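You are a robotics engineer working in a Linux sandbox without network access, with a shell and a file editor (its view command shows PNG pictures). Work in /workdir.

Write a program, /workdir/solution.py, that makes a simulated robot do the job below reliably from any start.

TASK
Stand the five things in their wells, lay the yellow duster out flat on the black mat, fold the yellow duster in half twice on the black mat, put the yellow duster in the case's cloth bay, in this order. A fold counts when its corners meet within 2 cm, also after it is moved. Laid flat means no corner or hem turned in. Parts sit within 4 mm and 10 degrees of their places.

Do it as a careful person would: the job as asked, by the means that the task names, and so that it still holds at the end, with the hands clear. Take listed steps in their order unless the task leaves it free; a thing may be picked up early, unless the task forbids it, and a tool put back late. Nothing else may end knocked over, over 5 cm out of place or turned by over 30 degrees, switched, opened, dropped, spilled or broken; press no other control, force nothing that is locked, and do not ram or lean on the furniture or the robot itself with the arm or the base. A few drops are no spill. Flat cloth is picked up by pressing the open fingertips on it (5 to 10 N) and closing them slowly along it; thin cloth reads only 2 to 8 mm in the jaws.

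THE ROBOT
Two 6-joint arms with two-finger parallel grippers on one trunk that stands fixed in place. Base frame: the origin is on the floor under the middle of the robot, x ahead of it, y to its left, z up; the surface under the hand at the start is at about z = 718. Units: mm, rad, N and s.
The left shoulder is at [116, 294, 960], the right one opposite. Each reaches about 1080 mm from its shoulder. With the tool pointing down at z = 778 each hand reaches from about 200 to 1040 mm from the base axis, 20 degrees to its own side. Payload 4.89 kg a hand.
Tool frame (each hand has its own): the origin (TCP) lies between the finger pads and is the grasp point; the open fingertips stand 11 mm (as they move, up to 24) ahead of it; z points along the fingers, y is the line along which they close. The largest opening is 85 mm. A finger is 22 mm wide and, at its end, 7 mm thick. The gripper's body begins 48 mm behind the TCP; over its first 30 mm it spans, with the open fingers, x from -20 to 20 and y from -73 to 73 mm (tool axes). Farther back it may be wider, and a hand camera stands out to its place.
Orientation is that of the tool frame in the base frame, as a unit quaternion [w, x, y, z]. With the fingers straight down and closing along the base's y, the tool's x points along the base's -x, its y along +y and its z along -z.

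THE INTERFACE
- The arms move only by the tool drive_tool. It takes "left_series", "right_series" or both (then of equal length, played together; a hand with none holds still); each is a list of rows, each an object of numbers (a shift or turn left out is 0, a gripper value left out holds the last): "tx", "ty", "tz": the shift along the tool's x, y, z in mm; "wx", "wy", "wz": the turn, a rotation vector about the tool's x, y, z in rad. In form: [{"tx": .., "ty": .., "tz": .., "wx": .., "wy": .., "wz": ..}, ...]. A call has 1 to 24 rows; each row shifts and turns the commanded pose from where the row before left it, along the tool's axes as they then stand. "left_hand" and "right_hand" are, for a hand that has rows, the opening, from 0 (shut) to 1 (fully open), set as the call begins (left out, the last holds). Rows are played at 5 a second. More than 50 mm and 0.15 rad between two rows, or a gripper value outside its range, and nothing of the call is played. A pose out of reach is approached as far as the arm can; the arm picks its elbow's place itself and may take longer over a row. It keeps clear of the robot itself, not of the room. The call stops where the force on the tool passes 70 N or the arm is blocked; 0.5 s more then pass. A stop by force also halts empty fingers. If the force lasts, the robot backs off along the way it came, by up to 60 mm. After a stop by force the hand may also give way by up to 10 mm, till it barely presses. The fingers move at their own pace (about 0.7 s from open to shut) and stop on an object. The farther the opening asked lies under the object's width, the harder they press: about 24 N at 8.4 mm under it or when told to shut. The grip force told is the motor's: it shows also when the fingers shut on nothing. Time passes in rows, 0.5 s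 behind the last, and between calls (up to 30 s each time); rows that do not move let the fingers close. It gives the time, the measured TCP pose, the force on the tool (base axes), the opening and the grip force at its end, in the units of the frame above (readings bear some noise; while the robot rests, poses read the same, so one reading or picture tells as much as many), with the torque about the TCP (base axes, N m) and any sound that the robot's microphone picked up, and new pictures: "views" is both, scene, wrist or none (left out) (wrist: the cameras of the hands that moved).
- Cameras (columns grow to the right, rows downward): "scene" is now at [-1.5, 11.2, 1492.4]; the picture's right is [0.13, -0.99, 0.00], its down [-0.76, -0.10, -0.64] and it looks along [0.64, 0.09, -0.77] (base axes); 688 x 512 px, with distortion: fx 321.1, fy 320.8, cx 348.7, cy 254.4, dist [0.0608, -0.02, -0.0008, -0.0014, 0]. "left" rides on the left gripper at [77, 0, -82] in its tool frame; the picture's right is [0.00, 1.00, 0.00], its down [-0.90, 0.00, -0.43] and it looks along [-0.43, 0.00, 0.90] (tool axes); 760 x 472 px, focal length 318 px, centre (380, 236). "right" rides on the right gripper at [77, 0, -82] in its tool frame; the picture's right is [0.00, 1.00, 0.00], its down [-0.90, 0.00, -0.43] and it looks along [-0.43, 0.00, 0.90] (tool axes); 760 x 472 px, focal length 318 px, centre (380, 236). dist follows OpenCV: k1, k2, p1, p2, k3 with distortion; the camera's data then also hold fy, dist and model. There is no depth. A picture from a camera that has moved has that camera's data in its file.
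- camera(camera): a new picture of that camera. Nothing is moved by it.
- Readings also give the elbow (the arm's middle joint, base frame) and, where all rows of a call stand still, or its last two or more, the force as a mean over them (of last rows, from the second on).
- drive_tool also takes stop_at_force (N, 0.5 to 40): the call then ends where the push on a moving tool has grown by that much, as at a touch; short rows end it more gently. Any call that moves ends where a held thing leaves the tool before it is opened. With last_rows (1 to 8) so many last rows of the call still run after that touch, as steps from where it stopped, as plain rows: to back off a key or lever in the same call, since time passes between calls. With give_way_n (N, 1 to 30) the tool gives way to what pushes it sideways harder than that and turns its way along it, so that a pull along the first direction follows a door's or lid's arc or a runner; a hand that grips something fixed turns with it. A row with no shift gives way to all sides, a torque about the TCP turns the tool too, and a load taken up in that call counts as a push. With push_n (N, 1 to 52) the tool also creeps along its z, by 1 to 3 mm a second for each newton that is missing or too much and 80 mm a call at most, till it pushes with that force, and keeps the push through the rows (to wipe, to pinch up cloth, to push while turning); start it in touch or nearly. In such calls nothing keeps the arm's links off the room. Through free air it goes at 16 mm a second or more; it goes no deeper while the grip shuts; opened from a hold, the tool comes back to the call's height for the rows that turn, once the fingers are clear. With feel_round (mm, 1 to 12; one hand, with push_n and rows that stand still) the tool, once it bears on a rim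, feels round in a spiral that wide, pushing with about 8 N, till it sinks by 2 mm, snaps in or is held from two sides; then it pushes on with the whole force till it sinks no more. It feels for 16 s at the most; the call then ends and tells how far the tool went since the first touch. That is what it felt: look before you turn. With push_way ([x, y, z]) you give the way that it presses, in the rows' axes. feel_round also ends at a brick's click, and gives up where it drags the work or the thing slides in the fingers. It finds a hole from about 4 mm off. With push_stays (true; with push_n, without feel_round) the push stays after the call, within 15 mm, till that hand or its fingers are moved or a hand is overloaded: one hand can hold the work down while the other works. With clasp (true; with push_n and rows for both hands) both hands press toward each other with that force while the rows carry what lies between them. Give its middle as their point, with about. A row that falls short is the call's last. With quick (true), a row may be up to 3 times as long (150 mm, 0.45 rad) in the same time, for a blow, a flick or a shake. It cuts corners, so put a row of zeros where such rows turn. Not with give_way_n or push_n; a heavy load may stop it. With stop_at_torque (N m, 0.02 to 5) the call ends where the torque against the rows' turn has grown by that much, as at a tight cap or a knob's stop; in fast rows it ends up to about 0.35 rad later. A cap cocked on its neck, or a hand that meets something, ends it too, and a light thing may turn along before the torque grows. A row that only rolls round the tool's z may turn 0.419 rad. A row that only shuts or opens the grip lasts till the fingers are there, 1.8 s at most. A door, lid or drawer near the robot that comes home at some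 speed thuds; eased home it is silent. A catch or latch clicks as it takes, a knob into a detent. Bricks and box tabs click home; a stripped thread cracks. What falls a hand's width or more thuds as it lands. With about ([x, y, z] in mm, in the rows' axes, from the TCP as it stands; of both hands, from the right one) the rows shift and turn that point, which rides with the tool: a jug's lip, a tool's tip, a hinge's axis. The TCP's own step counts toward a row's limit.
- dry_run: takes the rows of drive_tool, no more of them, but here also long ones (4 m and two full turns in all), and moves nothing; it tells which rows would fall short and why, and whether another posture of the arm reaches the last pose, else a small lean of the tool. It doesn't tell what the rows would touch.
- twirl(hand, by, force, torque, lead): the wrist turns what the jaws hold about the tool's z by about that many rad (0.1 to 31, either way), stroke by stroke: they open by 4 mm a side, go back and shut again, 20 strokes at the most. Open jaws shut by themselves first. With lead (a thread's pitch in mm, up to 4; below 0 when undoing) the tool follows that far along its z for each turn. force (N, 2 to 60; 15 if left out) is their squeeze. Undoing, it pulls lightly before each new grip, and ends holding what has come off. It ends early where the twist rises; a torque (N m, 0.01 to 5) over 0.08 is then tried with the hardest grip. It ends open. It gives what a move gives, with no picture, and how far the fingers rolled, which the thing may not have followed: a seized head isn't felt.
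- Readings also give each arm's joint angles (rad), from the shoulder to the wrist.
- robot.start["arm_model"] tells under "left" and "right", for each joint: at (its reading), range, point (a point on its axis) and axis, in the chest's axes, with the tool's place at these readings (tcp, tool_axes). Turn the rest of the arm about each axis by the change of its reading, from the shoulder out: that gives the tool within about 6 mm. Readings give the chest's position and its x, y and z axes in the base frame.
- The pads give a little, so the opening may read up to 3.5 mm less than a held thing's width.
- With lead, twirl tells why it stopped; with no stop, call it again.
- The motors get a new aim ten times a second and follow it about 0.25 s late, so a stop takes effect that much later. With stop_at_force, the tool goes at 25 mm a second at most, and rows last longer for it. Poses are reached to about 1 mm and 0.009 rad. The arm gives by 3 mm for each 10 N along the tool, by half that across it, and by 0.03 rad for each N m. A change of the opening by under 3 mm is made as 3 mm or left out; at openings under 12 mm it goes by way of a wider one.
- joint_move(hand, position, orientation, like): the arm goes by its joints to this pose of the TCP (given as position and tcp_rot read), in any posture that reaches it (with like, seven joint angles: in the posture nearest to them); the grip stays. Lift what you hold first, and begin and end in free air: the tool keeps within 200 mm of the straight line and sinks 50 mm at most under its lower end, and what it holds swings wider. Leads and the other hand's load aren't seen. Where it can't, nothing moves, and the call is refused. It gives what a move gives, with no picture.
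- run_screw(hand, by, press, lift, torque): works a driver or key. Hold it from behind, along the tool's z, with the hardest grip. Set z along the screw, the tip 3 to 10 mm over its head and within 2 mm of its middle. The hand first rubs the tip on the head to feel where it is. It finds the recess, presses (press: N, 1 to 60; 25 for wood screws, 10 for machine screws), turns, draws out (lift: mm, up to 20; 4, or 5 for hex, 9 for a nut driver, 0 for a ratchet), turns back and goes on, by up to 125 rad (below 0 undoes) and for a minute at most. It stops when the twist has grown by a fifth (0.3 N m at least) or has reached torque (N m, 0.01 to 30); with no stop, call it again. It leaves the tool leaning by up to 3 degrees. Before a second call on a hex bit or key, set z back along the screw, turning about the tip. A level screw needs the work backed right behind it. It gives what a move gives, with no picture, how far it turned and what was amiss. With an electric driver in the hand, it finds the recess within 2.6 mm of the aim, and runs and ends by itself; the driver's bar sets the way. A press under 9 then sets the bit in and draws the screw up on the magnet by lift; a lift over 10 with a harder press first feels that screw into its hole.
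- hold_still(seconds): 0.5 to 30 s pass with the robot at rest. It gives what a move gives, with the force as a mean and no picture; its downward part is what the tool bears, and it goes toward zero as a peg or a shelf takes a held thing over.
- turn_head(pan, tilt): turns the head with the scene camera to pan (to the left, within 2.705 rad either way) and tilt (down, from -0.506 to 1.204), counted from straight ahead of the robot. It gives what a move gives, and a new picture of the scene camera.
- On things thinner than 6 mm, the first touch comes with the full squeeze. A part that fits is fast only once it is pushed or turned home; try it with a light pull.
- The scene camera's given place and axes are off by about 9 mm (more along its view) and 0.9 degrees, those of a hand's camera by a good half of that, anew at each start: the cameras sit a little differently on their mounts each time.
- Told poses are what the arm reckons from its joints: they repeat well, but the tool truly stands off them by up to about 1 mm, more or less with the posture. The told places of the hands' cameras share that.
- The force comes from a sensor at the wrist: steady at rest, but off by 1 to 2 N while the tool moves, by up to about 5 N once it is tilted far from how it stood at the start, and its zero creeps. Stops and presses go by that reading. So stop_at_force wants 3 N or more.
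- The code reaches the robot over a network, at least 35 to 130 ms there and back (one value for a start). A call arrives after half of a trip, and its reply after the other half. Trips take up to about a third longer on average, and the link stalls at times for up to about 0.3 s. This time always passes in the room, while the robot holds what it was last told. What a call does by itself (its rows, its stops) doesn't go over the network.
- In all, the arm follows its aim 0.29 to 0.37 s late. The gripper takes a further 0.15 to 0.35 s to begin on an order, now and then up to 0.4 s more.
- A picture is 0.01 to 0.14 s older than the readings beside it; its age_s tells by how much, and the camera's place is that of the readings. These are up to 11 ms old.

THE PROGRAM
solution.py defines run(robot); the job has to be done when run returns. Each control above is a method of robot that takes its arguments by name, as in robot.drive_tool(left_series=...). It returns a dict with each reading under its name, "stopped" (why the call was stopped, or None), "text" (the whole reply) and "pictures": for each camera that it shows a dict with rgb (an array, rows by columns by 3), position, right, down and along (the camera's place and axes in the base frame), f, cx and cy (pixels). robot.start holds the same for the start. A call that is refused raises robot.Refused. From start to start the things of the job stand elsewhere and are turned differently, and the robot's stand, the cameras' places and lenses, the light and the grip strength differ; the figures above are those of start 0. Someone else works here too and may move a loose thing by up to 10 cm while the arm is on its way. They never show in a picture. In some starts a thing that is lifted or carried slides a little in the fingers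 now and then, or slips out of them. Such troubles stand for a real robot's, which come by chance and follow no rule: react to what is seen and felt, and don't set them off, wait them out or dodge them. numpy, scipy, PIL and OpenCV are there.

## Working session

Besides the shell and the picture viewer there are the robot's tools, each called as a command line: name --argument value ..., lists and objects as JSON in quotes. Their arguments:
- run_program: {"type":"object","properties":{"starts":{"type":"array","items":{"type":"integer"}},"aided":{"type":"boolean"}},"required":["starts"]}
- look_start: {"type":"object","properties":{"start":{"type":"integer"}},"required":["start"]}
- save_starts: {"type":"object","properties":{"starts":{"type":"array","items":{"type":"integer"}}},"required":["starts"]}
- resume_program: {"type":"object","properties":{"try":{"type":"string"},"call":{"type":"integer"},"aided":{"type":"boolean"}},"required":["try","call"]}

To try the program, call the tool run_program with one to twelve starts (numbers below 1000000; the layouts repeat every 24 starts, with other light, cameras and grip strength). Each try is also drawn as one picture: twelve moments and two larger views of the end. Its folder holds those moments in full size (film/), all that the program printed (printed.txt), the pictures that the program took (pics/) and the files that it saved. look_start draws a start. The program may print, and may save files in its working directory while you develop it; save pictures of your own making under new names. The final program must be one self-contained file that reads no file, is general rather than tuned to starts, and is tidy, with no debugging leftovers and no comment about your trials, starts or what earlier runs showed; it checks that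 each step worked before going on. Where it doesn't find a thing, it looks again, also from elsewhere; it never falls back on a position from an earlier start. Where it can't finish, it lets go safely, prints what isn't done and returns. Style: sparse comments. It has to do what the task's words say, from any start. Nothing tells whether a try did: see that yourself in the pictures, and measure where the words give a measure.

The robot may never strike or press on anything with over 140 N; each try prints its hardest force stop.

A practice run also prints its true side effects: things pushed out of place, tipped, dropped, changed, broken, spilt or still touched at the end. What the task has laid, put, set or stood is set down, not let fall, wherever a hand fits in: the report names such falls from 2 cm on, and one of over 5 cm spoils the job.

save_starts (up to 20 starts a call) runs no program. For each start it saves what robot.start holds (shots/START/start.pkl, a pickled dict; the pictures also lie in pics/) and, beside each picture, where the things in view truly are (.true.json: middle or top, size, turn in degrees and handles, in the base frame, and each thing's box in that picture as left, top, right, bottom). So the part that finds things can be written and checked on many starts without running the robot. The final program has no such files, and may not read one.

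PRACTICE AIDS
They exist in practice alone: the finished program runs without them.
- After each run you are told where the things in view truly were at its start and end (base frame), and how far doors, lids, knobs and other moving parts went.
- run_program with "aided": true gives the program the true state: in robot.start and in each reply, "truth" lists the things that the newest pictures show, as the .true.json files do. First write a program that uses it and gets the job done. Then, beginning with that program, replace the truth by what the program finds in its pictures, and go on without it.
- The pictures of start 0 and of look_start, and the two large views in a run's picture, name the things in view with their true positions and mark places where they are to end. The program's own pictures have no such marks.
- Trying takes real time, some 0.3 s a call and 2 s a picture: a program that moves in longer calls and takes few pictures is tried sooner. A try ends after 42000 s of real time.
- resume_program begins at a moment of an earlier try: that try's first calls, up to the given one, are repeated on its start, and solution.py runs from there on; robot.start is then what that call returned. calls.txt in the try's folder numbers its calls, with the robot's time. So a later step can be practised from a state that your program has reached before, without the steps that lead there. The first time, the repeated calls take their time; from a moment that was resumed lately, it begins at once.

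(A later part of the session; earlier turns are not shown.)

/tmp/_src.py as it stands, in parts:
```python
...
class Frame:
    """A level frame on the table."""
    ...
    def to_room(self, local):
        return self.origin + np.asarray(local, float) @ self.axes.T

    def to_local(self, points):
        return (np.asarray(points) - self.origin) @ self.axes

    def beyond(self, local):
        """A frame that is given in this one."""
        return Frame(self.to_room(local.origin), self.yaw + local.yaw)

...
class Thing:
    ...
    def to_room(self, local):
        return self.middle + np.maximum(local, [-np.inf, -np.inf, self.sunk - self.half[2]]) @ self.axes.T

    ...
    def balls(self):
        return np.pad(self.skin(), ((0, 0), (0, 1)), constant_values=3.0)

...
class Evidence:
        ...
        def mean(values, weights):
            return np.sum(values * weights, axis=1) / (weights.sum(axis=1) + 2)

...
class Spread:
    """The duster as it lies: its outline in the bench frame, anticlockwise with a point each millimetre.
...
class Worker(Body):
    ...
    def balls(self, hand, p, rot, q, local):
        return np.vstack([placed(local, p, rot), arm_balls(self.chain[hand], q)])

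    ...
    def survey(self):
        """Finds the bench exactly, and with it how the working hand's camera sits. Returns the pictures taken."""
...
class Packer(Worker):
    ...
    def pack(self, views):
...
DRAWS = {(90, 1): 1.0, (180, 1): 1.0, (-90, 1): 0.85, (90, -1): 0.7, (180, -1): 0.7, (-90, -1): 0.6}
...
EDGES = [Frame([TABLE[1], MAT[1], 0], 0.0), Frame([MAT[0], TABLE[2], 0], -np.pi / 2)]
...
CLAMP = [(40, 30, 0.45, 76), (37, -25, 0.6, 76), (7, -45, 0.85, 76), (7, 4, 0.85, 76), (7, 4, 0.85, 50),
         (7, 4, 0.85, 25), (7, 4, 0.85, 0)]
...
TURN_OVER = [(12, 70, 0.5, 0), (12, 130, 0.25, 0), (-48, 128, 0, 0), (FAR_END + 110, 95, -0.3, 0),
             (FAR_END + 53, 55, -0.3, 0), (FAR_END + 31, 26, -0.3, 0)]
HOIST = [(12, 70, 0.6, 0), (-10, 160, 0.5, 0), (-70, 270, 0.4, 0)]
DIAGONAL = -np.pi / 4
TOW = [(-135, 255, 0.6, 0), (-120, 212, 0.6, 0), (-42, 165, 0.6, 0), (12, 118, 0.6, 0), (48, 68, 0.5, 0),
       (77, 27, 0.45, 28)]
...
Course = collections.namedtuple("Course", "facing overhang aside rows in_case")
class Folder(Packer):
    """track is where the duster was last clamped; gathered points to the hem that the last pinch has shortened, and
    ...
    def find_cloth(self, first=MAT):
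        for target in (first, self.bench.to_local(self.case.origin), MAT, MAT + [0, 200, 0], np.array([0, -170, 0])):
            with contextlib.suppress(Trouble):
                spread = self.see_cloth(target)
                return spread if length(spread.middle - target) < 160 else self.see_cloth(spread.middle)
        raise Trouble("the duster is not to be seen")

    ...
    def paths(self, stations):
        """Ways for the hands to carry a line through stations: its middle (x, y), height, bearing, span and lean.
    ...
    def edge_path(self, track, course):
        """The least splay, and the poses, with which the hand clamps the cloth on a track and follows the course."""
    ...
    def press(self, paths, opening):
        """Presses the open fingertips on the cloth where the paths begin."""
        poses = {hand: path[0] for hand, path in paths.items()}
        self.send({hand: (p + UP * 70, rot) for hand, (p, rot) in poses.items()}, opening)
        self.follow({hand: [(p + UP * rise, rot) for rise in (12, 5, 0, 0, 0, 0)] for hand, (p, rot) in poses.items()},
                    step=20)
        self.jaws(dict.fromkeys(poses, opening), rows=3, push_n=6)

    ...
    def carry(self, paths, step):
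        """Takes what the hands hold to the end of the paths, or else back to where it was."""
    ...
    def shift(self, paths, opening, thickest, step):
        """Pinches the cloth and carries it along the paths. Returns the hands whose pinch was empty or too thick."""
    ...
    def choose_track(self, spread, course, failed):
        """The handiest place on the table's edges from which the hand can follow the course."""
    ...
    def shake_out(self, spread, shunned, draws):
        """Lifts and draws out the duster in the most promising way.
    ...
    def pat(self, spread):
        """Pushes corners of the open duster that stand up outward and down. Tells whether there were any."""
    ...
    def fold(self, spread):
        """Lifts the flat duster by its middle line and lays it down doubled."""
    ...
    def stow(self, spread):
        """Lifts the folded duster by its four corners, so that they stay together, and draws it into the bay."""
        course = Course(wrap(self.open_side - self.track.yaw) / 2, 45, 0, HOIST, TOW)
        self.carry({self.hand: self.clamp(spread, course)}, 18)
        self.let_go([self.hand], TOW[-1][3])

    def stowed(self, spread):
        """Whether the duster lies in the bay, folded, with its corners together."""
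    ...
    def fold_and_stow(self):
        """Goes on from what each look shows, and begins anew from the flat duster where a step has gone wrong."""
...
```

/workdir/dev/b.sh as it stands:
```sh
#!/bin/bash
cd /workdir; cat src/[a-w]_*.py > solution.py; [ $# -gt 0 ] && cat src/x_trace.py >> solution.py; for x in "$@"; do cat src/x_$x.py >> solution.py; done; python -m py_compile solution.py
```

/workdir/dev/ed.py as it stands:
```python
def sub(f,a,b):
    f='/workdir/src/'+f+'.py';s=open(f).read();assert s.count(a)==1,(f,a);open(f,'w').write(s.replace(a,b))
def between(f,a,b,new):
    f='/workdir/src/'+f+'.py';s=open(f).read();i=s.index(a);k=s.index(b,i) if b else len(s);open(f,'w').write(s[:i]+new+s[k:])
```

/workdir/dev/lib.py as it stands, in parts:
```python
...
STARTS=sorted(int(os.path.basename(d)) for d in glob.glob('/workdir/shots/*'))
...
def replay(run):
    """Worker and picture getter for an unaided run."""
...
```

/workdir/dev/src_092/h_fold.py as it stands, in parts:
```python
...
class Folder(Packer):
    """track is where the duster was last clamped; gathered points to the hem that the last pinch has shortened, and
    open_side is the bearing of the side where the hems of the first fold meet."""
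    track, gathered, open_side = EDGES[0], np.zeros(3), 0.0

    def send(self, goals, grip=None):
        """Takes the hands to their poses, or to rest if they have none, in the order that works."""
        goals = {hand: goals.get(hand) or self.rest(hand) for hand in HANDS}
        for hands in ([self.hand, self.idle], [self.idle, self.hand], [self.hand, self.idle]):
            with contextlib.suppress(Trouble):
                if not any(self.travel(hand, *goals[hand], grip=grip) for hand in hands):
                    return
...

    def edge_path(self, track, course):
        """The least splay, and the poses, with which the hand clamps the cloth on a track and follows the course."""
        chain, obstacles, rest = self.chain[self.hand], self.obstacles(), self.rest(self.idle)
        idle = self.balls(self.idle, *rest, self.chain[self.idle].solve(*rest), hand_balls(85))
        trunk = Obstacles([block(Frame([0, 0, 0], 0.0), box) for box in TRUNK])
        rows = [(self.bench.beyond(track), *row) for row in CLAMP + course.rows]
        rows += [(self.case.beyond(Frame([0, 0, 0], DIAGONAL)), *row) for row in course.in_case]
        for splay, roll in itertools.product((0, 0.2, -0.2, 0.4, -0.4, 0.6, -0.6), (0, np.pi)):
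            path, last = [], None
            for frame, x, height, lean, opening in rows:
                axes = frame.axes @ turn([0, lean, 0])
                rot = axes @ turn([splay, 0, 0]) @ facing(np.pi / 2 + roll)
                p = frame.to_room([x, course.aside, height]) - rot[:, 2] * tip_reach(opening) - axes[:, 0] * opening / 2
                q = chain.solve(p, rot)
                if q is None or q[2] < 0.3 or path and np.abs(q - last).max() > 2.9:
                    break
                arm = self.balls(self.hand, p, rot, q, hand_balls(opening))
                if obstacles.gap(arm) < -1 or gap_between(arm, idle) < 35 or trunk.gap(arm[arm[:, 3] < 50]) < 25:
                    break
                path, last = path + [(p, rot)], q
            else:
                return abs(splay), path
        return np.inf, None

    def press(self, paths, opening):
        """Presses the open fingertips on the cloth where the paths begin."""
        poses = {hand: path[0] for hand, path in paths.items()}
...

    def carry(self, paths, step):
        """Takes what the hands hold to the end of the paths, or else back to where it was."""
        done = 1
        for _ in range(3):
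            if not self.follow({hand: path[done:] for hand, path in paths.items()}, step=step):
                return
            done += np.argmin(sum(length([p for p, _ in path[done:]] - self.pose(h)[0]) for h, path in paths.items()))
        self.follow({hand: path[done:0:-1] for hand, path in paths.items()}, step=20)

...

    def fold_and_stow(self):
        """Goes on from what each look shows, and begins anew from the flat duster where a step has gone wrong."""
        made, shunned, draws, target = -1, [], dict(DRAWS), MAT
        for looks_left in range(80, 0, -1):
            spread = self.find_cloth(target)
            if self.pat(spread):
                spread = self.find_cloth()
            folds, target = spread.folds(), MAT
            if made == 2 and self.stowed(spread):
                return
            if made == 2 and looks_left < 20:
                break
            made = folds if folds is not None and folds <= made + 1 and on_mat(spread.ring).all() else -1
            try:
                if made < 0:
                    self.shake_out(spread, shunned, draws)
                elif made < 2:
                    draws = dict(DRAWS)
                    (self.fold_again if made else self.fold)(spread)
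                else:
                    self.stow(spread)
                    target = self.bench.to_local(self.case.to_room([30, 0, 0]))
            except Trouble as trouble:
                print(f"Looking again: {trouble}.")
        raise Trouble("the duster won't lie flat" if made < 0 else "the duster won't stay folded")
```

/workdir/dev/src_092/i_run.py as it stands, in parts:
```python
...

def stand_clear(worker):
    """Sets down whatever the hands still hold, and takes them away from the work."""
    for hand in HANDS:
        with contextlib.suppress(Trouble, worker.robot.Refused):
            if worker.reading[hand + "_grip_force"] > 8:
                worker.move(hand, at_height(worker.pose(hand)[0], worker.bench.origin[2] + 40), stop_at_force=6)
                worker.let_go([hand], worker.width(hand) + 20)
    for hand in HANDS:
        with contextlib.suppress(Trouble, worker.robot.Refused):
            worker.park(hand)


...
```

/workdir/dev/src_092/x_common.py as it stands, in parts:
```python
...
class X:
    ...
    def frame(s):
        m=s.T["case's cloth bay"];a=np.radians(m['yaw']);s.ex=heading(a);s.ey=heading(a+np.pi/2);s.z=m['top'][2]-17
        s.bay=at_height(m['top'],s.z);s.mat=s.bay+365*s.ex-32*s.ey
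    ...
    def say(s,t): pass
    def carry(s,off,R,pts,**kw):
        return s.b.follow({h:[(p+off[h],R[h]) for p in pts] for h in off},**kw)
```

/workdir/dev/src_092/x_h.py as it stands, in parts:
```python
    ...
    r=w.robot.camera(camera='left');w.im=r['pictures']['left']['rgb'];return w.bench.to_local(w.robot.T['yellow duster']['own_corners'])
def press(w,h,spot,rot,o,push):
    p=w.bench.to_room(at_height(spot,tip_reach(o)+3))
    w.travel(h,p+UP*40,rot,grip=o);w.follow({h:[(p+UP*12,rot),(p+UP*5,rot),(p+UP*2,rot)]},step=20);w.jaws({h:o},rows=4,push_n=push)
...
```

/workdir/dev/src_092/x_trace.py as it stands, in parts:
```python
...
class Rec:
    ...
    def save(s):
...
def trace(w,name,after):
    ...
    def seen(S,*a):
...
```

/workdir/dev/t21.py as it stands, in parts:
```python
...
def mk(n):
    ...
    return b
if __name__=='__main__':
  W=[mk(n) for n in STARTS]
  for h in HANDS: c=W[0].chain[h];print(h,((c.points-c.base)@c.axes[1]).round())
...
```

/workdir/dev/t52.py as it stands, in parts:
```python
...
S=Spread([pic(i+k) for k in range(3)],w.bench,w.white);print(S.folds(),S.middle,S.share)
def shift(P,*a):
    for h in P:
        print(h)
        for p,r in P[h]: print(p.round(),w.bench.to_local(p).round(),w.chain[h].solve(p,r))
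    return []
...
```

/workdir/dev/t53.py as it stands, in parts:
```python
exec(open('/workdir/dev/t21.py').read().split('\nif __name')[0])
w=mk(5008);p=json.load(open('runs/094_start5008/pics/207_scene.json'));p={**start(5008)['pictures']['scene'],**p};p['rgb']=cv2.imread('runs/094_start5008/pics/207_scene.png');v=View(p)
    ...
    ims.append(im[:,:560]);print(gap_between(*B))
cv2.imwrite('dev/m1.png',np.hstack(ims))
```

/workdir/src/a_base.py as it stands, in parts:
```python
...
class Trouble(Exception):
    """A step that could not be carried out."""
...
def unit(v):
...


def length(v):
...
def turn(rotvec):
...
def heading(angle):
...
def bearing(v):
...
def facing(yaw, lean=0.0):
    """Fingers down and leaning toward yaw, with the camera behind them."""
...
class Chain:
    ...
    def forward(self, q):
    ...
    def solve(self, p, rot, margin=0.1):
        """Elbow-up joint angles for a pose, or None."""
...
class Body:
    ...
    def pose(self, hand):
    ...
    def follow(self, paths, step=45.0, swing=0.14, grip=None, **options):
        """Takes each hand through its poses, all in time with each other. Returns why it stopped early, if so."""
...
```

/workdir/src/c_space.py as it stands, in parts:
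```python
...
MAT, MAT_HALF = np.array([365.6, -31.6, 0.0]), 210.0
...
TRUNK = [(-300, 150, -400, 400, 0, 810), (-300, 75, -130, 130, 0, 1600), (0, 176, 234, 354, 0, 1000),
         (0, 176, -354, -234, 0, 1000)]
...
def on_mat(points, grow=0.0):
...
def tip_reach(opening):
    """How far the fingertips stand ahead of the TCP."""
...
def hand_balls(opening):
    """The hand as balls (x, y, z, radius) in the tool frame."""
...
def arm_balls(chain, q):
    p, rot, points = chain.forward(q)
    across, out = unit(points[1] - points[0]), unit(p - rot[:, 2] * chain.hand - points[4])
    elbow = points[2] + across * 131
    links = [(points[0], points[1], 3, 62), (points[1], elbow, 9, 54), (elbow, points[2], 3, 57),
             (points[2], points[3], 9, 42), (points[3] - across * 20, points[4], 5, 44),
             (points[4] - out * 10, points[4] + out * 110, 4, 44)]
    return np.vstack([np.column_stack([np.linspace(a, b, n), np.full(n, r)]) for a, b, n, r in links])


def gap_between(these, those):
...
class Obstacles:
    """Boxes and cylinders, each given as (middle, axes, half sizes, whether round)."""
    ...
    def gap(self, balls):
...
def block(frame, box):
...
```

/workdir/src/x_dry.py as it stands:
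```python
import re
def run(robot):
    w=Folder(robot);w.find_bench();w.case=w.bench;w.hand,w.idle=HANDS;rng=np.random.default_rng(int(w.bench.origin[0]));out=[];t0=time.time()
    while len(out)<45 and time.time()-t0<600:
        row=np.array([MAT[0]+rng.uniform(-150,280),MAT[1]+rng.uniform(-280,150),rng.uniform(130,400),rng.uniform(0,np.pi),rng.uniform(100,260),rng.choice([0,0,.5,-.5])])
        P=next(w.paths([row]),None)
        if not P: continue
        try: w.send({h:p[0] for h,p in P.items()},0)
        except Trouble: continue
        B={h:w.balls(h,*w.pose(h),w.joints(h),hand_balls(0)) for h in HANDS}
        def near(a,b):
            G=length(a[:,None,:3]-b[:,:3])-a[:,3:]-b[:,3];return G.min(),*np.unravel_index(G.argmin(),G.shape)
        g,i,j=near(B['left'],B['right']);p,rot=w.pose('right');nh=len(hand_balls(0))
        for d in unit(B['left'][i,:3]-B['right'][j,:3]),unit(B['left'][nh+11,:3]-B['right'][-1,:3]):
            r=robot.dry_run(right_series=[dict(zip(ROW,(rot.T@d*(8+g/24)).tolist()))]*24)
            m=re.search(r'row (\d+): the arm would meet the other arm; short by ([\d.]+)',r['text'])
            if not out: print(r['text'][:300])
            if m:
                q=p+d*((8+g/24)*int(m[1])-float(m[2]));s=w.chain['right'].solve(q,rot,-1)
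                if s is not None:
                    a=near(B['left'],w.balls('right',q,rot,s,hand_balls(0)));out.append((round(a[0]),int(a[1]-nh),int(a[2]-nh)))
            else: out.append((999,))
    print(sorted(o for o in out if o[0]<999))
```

```bash
cd /workdir; cat > /tmp/e.py <<'EOF'
exec(open('dev/ed.py').read())
sub('c_space','''    elbow = points[2] + across * 131
    links = [(points[0], points[1], 3, 62), (points[1], elbow, 9, 54), (elbow, points[2], 3, 57),
''','''    shoulder, elbow = points[0] + across * 148, points[2] + across * 141
    links = [(points[0], shoulder, 3, 62), (shoulder, elbow, 9, 66), (elbow, points[2], 3, 57),
''')
between('h_fold','    def carry(','    def shift(','''    def carry(self, paths, step):
        """Takes what the hands hold to the end of the paths, past any tight spot, or else back to where it was."""
        for route in (paths, {hand: path[:0:-1] for hand, path in paths.items()}):
            done = 1 if route is paths else max(len(gaps) - nearest, 0)
''')
EOF
cat dev/ed.py
```

```text
def sub(f,a,b):
    f='/workdir/src/'+f+'.py';s=open(f).read();assert s.count(a)==1,(f,a);open(f,'w').write(s.replace(a,b))
def between(f,a,b,new):
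    f='/workdir/src/'+f+'.py';s=open(f).read();i=s.index(a);k=s.index(b,i) if b else len(s);open(f,'w').write(s[:i]+new+s[k:])
```

```bash
cd /workdir; cat > /tmp/e.py <<'EOF'
exec(open('dev/ed.py').read())
sub('c_space','''    elbow = points[2] + across * 131
    links = [(points[0], points[1], 3, 62), (points[1], elbow, 9, 54), (elbow, points[2], 3, 57),
''','''    shoulder, elbow = points[0] + across * 148, points[2] + across * 141
    links = [(points[0], shoulder, 3, 62), (shoulder, elbow, 9, 66), (elbow, points[2], 3, 57),
''')
between('h_fold','    def carry(','    def shift(','''    def carry(self, paths, step):
        """Takes what the hands hold to the end of the paths, cutting tight corners, or else back to where it was."""
        places = np.array([[p for p, _ in path] for path in paths.values()])
        ahead = list(range(1, places.shape[1]))
        for _ in range(2):
            for cut in (0, 40, 80, 0):
                if not self.follow({hand: [path[i] for i in ahead] for hand, path in paths.items()}, step=step):
                    return
                gaps = length(places - [[self.pose(hand)[0]] for hand in paths]).max(axis=0)
                here, *ahead = ahead[gaps[ahead].argmin():]
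                ahead = [i for i in ahead if gaps[i] > cut or i == ahead[-1]]
            ahead = list(range(here - 1, 0, -1))

''')
EOF
python /tmp/e.py; python - <<'EOF'
import glob,collections
C=collections.Counter();n=0
for f in sorted(glob.glob('/workdir/runs/*/trace.txt')):
    on=False
    for l in open(f):
        if ' cloth ' in l: on=True
        if on and ' carry [' in l: n+=1
        if on and 'STOP' in l: print(f[14:-10],l.strip()[:110])
print(n)
EOF
```

```text
023_start3 33 t62/58    STOP row 1 (right hand): the held thing left the tool; the comma [0.0, 0.1, 0.0] [0.6, -0.4, -0.1
024_start0 130 t319/639    STOP row 1 (right hand): the held thing left the tool; the comma [0.7, 0.0, 3.8] [0.5, -0.4, 0
030_start106 37 t544/287    STOP row 2 (left hand): the held thing left the tool; the comman [-2.3, -0.2, 32.5] [0.5, -0.3,
030_start106 45 t563/365    STOP row 1 (left hand): the held thing left the tool; the comman [1.0, -0.4, 1.4] [-0.3, -1.1, 
030_start106 77 t637/680    STOP row 2 (right hand): the held thing left the tool; the comma [-1.1, 0.5, 32.1] [1.1, -0.4, 
030_start106 82 t648/732    STOP row 2 (left hand): the held thing left the tool; the comman [-1.3, 0.8, 30.3] [1.2, -0.2, 
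030_start106 127 t750/1091    STOP row 2 (right hand): the held thing left the tool; the comma [-2.1, 0.5, 32.5] [1.6, 0.0,
030_start106 141 t784/1200    STOP row 2 (left hand): the held thing left the tool; the comman [0.1, -0.1, 1.8] [1.3, -0.4,
031_start118 466 t1122/1811    STOP row 1 (left hand): the held thing left the tool; the comman [0.8, 0.2, 3.9] [1.1, 0.4, 
035_start106 21 t496/62    STOP row 3 (right hand): the held thing left the tool; the comma [-13.9, -10.2, 37.8] [0.4, -0.2
037_start1006 424 t1008/1970    STOP row 1 (left hand): the held thing left the tool; the comman [0.8, -0.4, 3.8] [-0.2, -0.
037_start1008 303 t754/1476    STOP row 1 (right hand): the held thing left the tool; the comma [1.3, -0.6, 4.3] [-1.0, -0.1
037_start1008 770 t1998/3683    STOP row 3 (left hand): the held thing left the tool; the comman [0.7, -0.1, 3.9] [0.5, 0.7,
037_start119 142 t312/492    STOP row 2 (left hand): the arm was blocked (arm near the other  [0.0, -0.1, 0.3] [0.4, -0.3, 
037_start119 143 t313/496    STOP row 2 (left hand): the arm was blocked (arm near the other  [0.0, 0.1, 0.0] [-0.4, 0.1, -
037_start119 144 t314/499    STOP row 2 (left hand): the arm was blocked (arm near the other  [0.0, 0.0, 0.0] [0.5, -0.3, -
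037_start119 146 t317/506    STOP row 1 (left hand): the arm was blocked (arm near the other  [0.1, 0.0, -0.2] [-0.3, -1.6,
037_start2016 157 t320/504    STOP row 3 (left hand): the held thing left the tool; the comman [39.8, -15.4, 1.9] [-0.1, -0.
037_start2021 938 t2436/4173    STOP row 1 (right hand): the held thing left the tool; the comma [0.5, -0.2, 3.9] [-0.1, 1.2
051_start3000 314 t770/1238    STOP row 5 (right hand): the held thing left the tool; the comma [3.6, 2.5, 2.1] [0.6, 0.3, 0
051_start3004 180 t433/764    STOP row 5 (left hand): the held thing left the tool; the comman [3.0, 1.9, 1.6] [-1.1, 1.9, 2
073_start3006 164 t348/420    STOP row 1 (right hand): the held thing left the tool; the comma [1.0, -0.1, 3.4] [-0.6, -0.9,
086_start4003 177 t448/589    STOP row 1 (right hand): the force on the tool passed its limit  [0.6, -0.7, 4.4] [0.0, 1.0, -
087_start4007 155 t320/344    STOP row 3 (left hand): the held thing left the tool; the comman [0.5, -0.3, 3.9] [0.0, -0.4, 
089_start4015 484 t1175/2288    STOP row 3 (left hand): the held thing left the tool; the comman [-1.0, -0.5, 46.8] [0.8, -0
089_start4018 374 t907/1556    STOP row 3 (left hand): the held thing left the tool; the comman [-0.5, 0.4, 48.0] [-0.7, -0.
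1323
```

```bash
cd /workdir; cat > /tmp/e.py <<'EOF'
exec(open('dev/ed.py').read())
between('h_fold','    def edge_path(','    def press(','''    def edge_path(self, track, course):
        """The least splay, and the poses, with which the hand clamps the cloth on a track and follows the course."""
        def reach(frame, x, height, lean, opening):
            for more in (0, 0.15, 0.3, 0.45) if height > 160 else (0,):
                axes = frame.axes @ turn([0, lean + more, 0])
                rot = axes @ turn([splay, 0, 0]) @ facing(np.pi / 2 + roll)
                p = frame.to_room([x, course.aside, height]) - rot[:, 2] * tip_reach(opening) - axes[:, 0] * opening / 2
                q = chain.solve(p, rot)
                if q is not None and q[2] > 0.3:
                    arm = self.balls(self.hand, p, rot, q, hand_balls(opening))
                    gaps = obstacles.gap(arm) + 1, gap_between(arm, idle) - 35, trunk.gap(arm[arm[:, 3] < 50]) - 25
                    return (p, rot, q) if min(gaps) > 0 else None
            return None

        chain, obstacles, rest = self.chain[self.hand], self.obstacles(), self.rest(self.idle)
        idle = self.balls(self.idle, *rest, self.chain[self.idle].solve(*rest), hand_balls(85))
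        trunk = Obstacles([block(Frame([0, 0, 0], 0.0), box) for box in TRUNK])
        rows = [(self.bench.beyond(track), *row) for row in CLAMP + course.rows]
        rows += [(self.case.beyond(Frame([0, 0, 0], DIAGONAL)), *row) for row in course.in_case]
        for splay, roll in itertools.product((0, 0.2, -0.2, 0.4, -0.4, 0.6, -0.6), (0, np.pi)):
            path = list(itertools.takewhile(bool, itertools.starmap(reach, rows)))
            if len(path) == len(rows) and np.abs(np.diff([q for _, _, q in path], axis=0)).max() < 2.9:
                return abs(splay), [state[:2] for state in path]
        return np.inf, None

''')
between('h_fold','    def fold_and_stow(',None,'''    def fold_and_stow(self):
        """Goes on from what each look shows, and begins anew from the flat duster where a step has gone wrong."""
        self.steps_done = 1
        made, troubles, shunned, draws, target = -1, 0, [], dict(DRAWS), MAT
        for looks_left in range(80, 0, -1):
            spread = self.find_cloth(target)
            if self.pat(spread):
                spread = self.find_cloth()
            folds, target = spread.folds(), MAT
            if made == 2 and self.stowed(spread):
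                return
            if made == 2 and looks_left < 20 or troubles > 7:
                break
            made = folds if folds is not None and folds <= made + 1 and on_mat(spread.ring).all() else -1
            self.steps_done = 2 + made
            try:
                if made < 0:
                    self.shake_out(spread, shunned, draws)
                elif made < 2:
                    draws = dict(DRAWS)
                    (self.fold_again if made else self.fold)(spread)
                else:
                    self.stow(spread)
                    target = self.bench.to_local(self.case.to_room([30, 0, 0]))
            except Trouble as trouble:
                print(f"Looking again: {trouble}.")
                troubles += 1
        raise Trouble("the duster won't lie as it should")
''')
between('i_run','def run(',None,'''def run(robot):
    worker = Folder(robot)
    try:
        worker.pack(worker.survey())
        worker.fold_and_stow()
        print("Done: the five things stand in their wells and the duster lies folded in its bay.")
    except (Trouble, robot.Refused) as trouble:
        print(f"Stopped: {trouble}. Not done: {'; '.join(STEPS[worker.steps_done:])}.")
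    if worker.case:
        stand_clear(worker)
''')
sub('i_run','''def stand_clear(''','''STEPS = ("stand the five things in their wells", "lay the duster flat", "fold the duster in half",
         "fold the duster again", "put the duster in its bay with its corners together")


def stand_clear(''')
sub('h_fold','''    track, gathered, open_side = EDGES[0], np.zeros(3), 0.0''','''    track, gathered, open_side, steps_done = EDGES[0], np.zeros(3), 0.0, 0''')
EOF
python /tmp/e.py; dev/b.sh; cat > dev/t54.py <<'EOF'
exec(open('/workdir/dev/t21.py').read().split('\nif __name')[0])
X=[]
for n in STARTS:
    try: w=mk(n)
    except KeyError: continue
    X.append([n,*w.bench.to_local([0,0,0])[:2],np.degrees(w.bench.yaw),w.bench.origin[2]])
X=np.array(X);np.save('dev/stands.npy',X);print(X.mean(0),X.std(0));print(np.corrcoef(X[:,1:].T))
im=np.full((500,900,3),255,np.uint8)
for n,x,y,a,z in X:
    u=np.array([x-400,50-y*1.0-100]);cv2.line(im,np.int32(u),np.int32(u+15*heading(np.radians(a))[:2]*[1,-1]),(0,0,255));cv2.putText(im,'%d'%(n%24),np.int32(u),0,.35,0)
cv2.imwrite('dev/m1.png',im);print(X[np.argsort(X[:,1])][[0,1,2,3,-4,-3,-2,-1]])
EOF
python dev/t54.py
```

```text
[1480.92  774.16 -466.67 -135.24  721.19] [1569.63   80.75  125.44    8.11    5.49]
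[[ 1.    0.7  -0.13  0.42]
 [ 0.7   1.   -0.69  0.38]
 [-0.13 -0.69  1.   -0.27]
 [ 0.42  0.38 -0.27  1.  ]]
[[  20.    353.85 -848.67 -133.    727.  ]
 [   5.    650.11 -530.01 -133.    716.  ]
 [  44.    653.66 -549.94 -133.    712.  ]
 [  68.    653.66 -549.94 -133.    720.  ]
 [2014.    876.11 -362.75 -135.    725.  ]
 [ 107.    883.13 -232.7  -138.    729.  ]
 [2005.    884.05 -244.82 -136.    728.  ]
 [1003.    887.8  -247.97 -141.    728.  ]]
```

View /workdir/dev/m1.png

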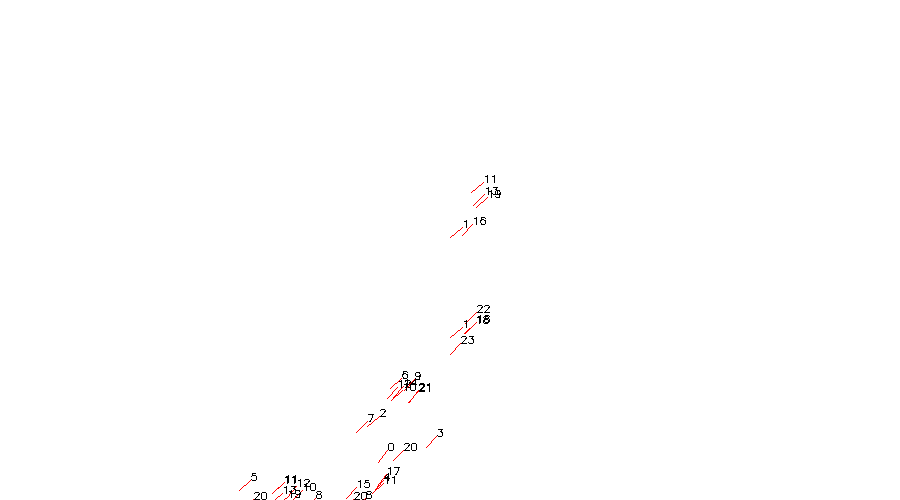

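```bash
cd /workdir; dev/b.sh; grep -n "steps_done\|def reach\|cutting tight" solution.py; python - <<'EOF'
import numpy as np
X=np.load('/workdir/dev/stands.npy');print(len(X))
for r in X[np.argsort(X[:,2])]: print('%d:(%d,%d,%d)'%tuple(r[:4]),end=' ')
EOF
ls shots | wc -l
```

```text
1619:    track, gathered, open_side, steps_done = EDGES[0], np.zeros(3), 0.0, 0
1692:        def reach(frame, x, height, lean, opening):
1728:        """Takes what the hands hold to the end of the paths, cutting tight corners, or else back to where it was."""
1942:        self.steps_done = 1
1954:            self.steps_done = 2 + made
1995:        print(f"Stopped: {trouble}. Not done: {'; '.join(STEPS[worker.steps_done:])}.")
100
20:(353,-848,-133) 47:(810,-592,-129) 2015:(810,-592,-129) 2021:(799,-580,-133) 2008:(770,-573,-132) 1000:(770,-573,-132) 16:(670,-573,-132) 2032:(670,-573,-132) 116:(653,-549,-133) 2012:(653,-549,-133) 68:(653,-549,-133) 44:(653,-549,-133) 1004:(653,-549,-133) 92:(753,-549,-133) 5000:(765,-548,-130) 2000:(765,-548,-130) 8:(715,-548,-130) 2024:(715,-548,-130) 2035:(687,-547,-141) 5011:(687,-547,-141) 67:(687,-547,-141) 19:(687,-547,-141) 43:(687,-547,-141) 2011:(687,-547,-141) 5005:(682,-543,-136) 13:(682,-543,-136) 2029:(682,-543,-136) 2002:(702,-540,-136) 2007:(756,-537,-133) 2031:(756,-537,-133) 5007:(756,-537,-133) 15:(756,-537,-133) 5004:(696,-536,-131) 12:(696,-536,-131) 2004:(696,-536,-131) 2027:(683,-533,-138) 35:(683,-533,-138) 11:(683,-533,-138) 5003:(783,-533,-138) 2003:(783,-533,-138) 59:(684,-532,-138) 2044:(783,-530,-130) 2020:(783,-530,-130) 4:(783,-530,-130) 5:(650,-530,-133) 1001:(786,-524,-129) 2033:(786,-524,-129) 5009:(786,-524,-129) 17:(786,-524,-129) 48:(787,-500,-131) 1008:(787,-500,-131) 0:(787,-500,-131) 24:(787,-500,-131) 2016:(787,-500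,-131) 2036:(803,-500,-133) 3:(836,-486,-133) 2019:(836,-486,-133) 7:(767,-471,-135) 2023:(767,-471,-135) 2018:(779,-466,-139) 2:(779,-466,-139) 21:(818,-441,-130) 1005:(818,-441,-130) 2013:(818,-440,-130) 5002:(802,-440,-136) 2026:(802,-440,-136) 10:(802,-440,-136) 2028:(797,-437,-131) 2006:(803,-436,-132) 14:(803,-436,-132) 5006:(803,-436,-132) 2030:(803,-436,-132) 5001:(814,-429,-132) 2025:(814,-429,-132) 9:(814,-429,-132) 2001:(814,-429,-132) 2022:(801,-428,-136) 6:(801,-428,-136) 23:(860,-393,-129) 71:(860,-393,-129) 1007:(860,-393,-129) 1:(862,-377,-141) 49:(862,-377,-141) 2017:(862,-377,-141) 5010:(875,-373,-135) 18:(875,-373,-135) 1002:(876,-372,-135) 2010:(876,-372,-135) 22:(876,-362,-135) 2014:(876,-362,-135) 1006:(876,-362,-135) 25:(862,-277,-141) 1009:(862,-277,-141) 5008:(872,-274,-132) 1003:(887,-247,-141) 2005:(884,-244,-136) 107:(883,-232,-138) 100:(829,19,-175) 2009:(832,26,-174) 2034:(875,26,-180) 100
```

```bash
cd /workdir; cat > dev/t55.py <<'EOF'
exec(open('/workdir/dev/t21.py').read().split('\nif __name')[0])
import types
w,pic=replay('092_start5007');SP={k:Spread([pic(i+j) for j in range(3)],w.bench,w.white) for k,i in dict(heap=27,part=42,nearly=45,flat=48,flat2=114,half=51,quart=58).items()}
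print({k:(round(s.share,2),s.folds()) for k,s in SP.items()})
X=np.load('dev/stands.npy');seen=set();U=[]
for r in X[np.argsort(X[:,2])]:
    key=(round(r[1]/12),round(r[2]/12),round(r[3]/3))
    if key not in seen: seen.add(key);U.append(r)
new=arm_balls
def old(chain,q):
    points=chain.forward(q)[2];p,rot=chain.forward(q)[:2];s=-1 if chain.base[1]>0 else 1
    ac=unit(points[1]-points[0])*s;out=unit(p-rot[:,2]*chain.hand-points[4])*-s;elbow=points[2]+ac*131
    links = [(points[0], points[1], 3, 62), (points[1], elbow, 9, 54), (elbow, points[2], 3, 57),(points[2], points[3], 9, 42), (points[3] - ac * 20, points[4], 5, 44),(points[4] - out * 10, points[4] + out * 110, 4, 44)]
    return np.vstack([np.column_stack([np.linspace(a, b, n), np.full(n, r)]) for a, b, n, r in links])
for r in U[int(sys.argv[1])::2]:
    w=mk(int(r[0]));O=[]
    for arm_balls in old,new:
        o=[]
        def shift(P,*a):
            ps=list(P.values());o.append('%d/%d'%(length(ps[0][0][0]-ps[-1][0][0]),max(np.degrees(np.arccos(min(1,-q[2,2]))) for p,q in ps[0])));return []
        w.shift=shift
        for k in('heap','part','nearly'):
            try: w.shake_out(SP[k],[],dict(DRAWS));o[-1]+='SENW'[round(bearing(w.gathered)/1.57)+1]
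            except Trouble: o.append('X')
        for k in('flat','flat2'):
            try: w.fold(SP[k])
            except Trouble: o.append('X')
        O.append(' '.join(o))
    S=types.SimpleNamespace(share=0,middle=MAT)
    e=[min(w.choose_track(S,c,[])[1] for c in cs) for cs in([Course(s*np.pi/2,30,-13*s,TURN_OVER,[]) for s in(-1,1)],[Course(0,45,0,HOIST,TOW)])]
    print('%d(%d,%d)'%tuple(r[:3]),O[1],'' if O[0]==O[1] else '  was '+O[0],np.round(e),flush=True)
EOF
(timeout 560 python dev/t55.py 0 > /tmp/a.txt 2>&1 &  timeout 560 python dev/t55.py 1 > /tmp/b.txt 2>&1; wait); cat /tmp/a.txt /tmp/b.txt
```

```text
{'heap': (0.33, None), 'part': (0.41, None), 'nearly': (0.95, None), 'flat': (1.0, 0), 'flat2': (1.02, None), 'half': (0.52, 1), 'quart': (0.27, 2)}
47(810,-592) 0/51N 184/5N 215/0N 273/0 275/0  [0. 0.]
2008(770,-573) 0/0N 184/5N 246/0W 273/0 275/0   was 0/0N 161/5N 246/0W 273/0 275/0 [0. 0.]
116(653,-549) 0/0N 161/5N 246/0W 273/0 275/0   was 0/0N 161/5N 249/11W 273/0 275/0 [126. 126.]
5000(765,-548) 0/0N 184/5N 246/0W 273/0 275/0   was 0/0N 161/5N 246/0W 273/0 275/0 [0. 0.]
2035(687,-547) 0/0N 165/55W 246/0W 273/0 275/0   was 0/0N 161/5N 249/11W 273/0 275/0 [21. 26.]
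2002(702,-540) 0/0N 184/5N 246/0W 273/0 275/0   was 0/0N 161/5N 249/5W 273/0 275/0 [63. 63.]
5004(696,-536) 0/0N 165/24N 246/0W 273/0 275/0   was 0/0N 161/5N 249/5W 273/0 275/0 [ 68. 126.]
5003(783,-533) 0/0N 184/5N 246/0W 273/0 275/0  [0. 0.]
5(650,-530) 0/0N 161/5N 246/0W 273/0 275/0   was 0/0N 161/5N 249/11W 273/0 275/0 [188. 214.]
48(787,-500) 0/0N 165/24N 246/0W 273/0 275/0  [0. 0.]
3(836,-486) 0/0N 141/24N 246/0W 273/0 275/0  [0. 0.]
2018(779,-466) 0/0N 165/24N 246/0W 273/0 275/0  [42. 63.]
5002(802,-440) 0/0N 165/24N 246/0W 273/0 275/0  [42. 63.]
2006(803,-436) 0/0N 165/24N 246/0W 273/0 275/0  [0. 0.]
2022(801,-428) 0/0N 165/24N 246/0W 273/0 275/0  [63. 63.]
1(862,-377) 0/0N 141/24N 246/0W 273/0 275/0   was 0/0N 165/24N 246/0W 273/0 275/0 [0. 0.]
22(876,-362) 0/0N 165/55N 246/0W 273/0 275/0   was 0/0N 165/24N 246/0W 273/0 275/0 [0. 0.]
5008(872,-274) 0/0N 141/55N 246/0W 273/0 275/0   was 0/0N 165/24N 246/0W 273/0 275/0 [0. 0.]
2005(884,-244) 0/0N 107/5W 246/0W 273/0 275/0   was 0/0N 165/24N 246/0W 273/0 275/0 [0. 5.]
100(829,19) 0/0N 110/55N 219/5S 273/0 275/0  [0. 0.]
```

```bash
cd /workdir; wc /tmp/a.txt /tmp/b.txt; free -m; time timeout 560 python dev/t55.py 0
```

```text
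   0    0    0 /tmp/a.txt
  21  248 1668 /tmp/b.txt
  21  248 1668 total
               total        used        free      shared  buff/cache   available
Mem:            3984         357        3539          13         338        3627
Swap:              0           0           0
real	9m20.011s
user	9m13.658s
sys	0m0.473s
```

```bash
cd /workdir; time timeout 560 python dev/t55.py 2
```

```text
{'heap': (0.33, None), 'part': (0.41, None), 'nearly': (0.95, None), 'flat': (1.0, 0), 'flat2': (1.02, None), 'half': (0.52, 1), 'quart': (0.27, 2)}
2021(799,-580) 0/0N 107/17W 246/0W 273/0 275/0  [0. 0.]
16(670,-573) 0/0N 161/5N 246/0W 273/0 275/0   was 0/0N 161/5N 249/11W 273/0 275/0 [84. 84.]
92(753,-549) 0/0N 184/5N 246/0W 273/0 275/0   was 0/0N 161/5N 246/0W 273/0 275/0 [0. 5.]
8(715,-548) 0/0N 141/24N 246/0W 273/0 275/0   was 0/0N 161/5N 249/5W 273/0 275/0 [5. 5.]
5005(682,-543) 0/0N 184/5N 246/0W 273/0 275/0   was 0/0N 161/5N 249/5W 273/0 275/0 [84. 84.]
2007(756,-537) 0/0N 184/5N 246/0W 273/0 275/0   was 0/0N 161/5N 246/0W 273/0 275/0 [5. 5.]
2027(683,-533) 0/0N 184/5N 246/0W 273/0 275/0   was 0/0N 161/5N 249/11W 273/0 275/0 [63. 84.]
2044(783,-530) 0/0N 165/24N 246/0W 273/0 275/0   was 0/0N 161/11N 246/0W 273/0 275/0 [0. 0.]
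1001(786,-524) 0/0N 165/24N 246/0W 273/0 275/0  [0. 0.]
2036(803,-500) 0/0N 141/24N 246/0W 273/0 275/0  [0. 0.]
7(767,-471) 0/0N 165/24N 246/0W 273/0 275/0  [63. 84.]
21(818,-441) 0/0N 165/24N 246/0W 273/0 275/0  [0. 0.]
2028(797,-437) 0/0N 165/24N 246/0W 273/0 275/0  [0. 0.]
5001(814,-429) 0/0N 165/24N 246/0W 273/0 275/0  [0. 0.]
23(860,-393) 0/0N 165/55N 215/51S 273/0 275/0   was 0/0N 165/24N 215/51S 273/0 275/0 [0. 0.]
5010(875,-373) 0/0N 165/55N 246/0W 273/0 275/0   was 0/0N 165/24N 246/0W 273/0 275/0 [0. 0.]
25(862,-277) 0/0N 141/55N 246/0W 273/0 275/0   was 0/0N 165/24N 246/0W 273/0 275/0 [0. 5.]
1003(887,-247) 0/0N 107/5W 246/0W 273/0 275/0   was 0/0N 165/24N 246/0W 273/0 275/0 [0. 5.]
107(883,-232) 0/0N 107/5W 246/0W 273/0 275/0   was 0/0N 165/24N 246/0W 273/0 275/0 [5. 5.]
2034(875,26) 0/0N 110/55N 219/51S 273/0 275/0  [0. 0.]
real	5m59.364s
user	5m56.326s
sys	0m0.381s
```

```bash
cd /workdir; dev/b.sh; awk 'length>120' solution.py | wc -l; tail -n 16 solution.py
```

```text
0
                worker.let_go([hand], worker.width(hand) + 20)
    for hand in HANDS:
        with contextlib.suppress(Trouble, worker.robot.Refused):
            worker.park(hand)


def run(robot):
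    worker = Folder(robot)
    try:
        worker.pack(worker.survey())
        worker.fold_and_stow()
        print("Done: the five things stand in their wells and the duster lies folded in its bay.")
    except (Trouble, robot.Refused) as trouble:
        print(f"Stopped: {trouble}. Not done: {'; '.join(STEPS[worker.steps_done:])}.")
    if worker.case:
        stand_clear(worker)
```

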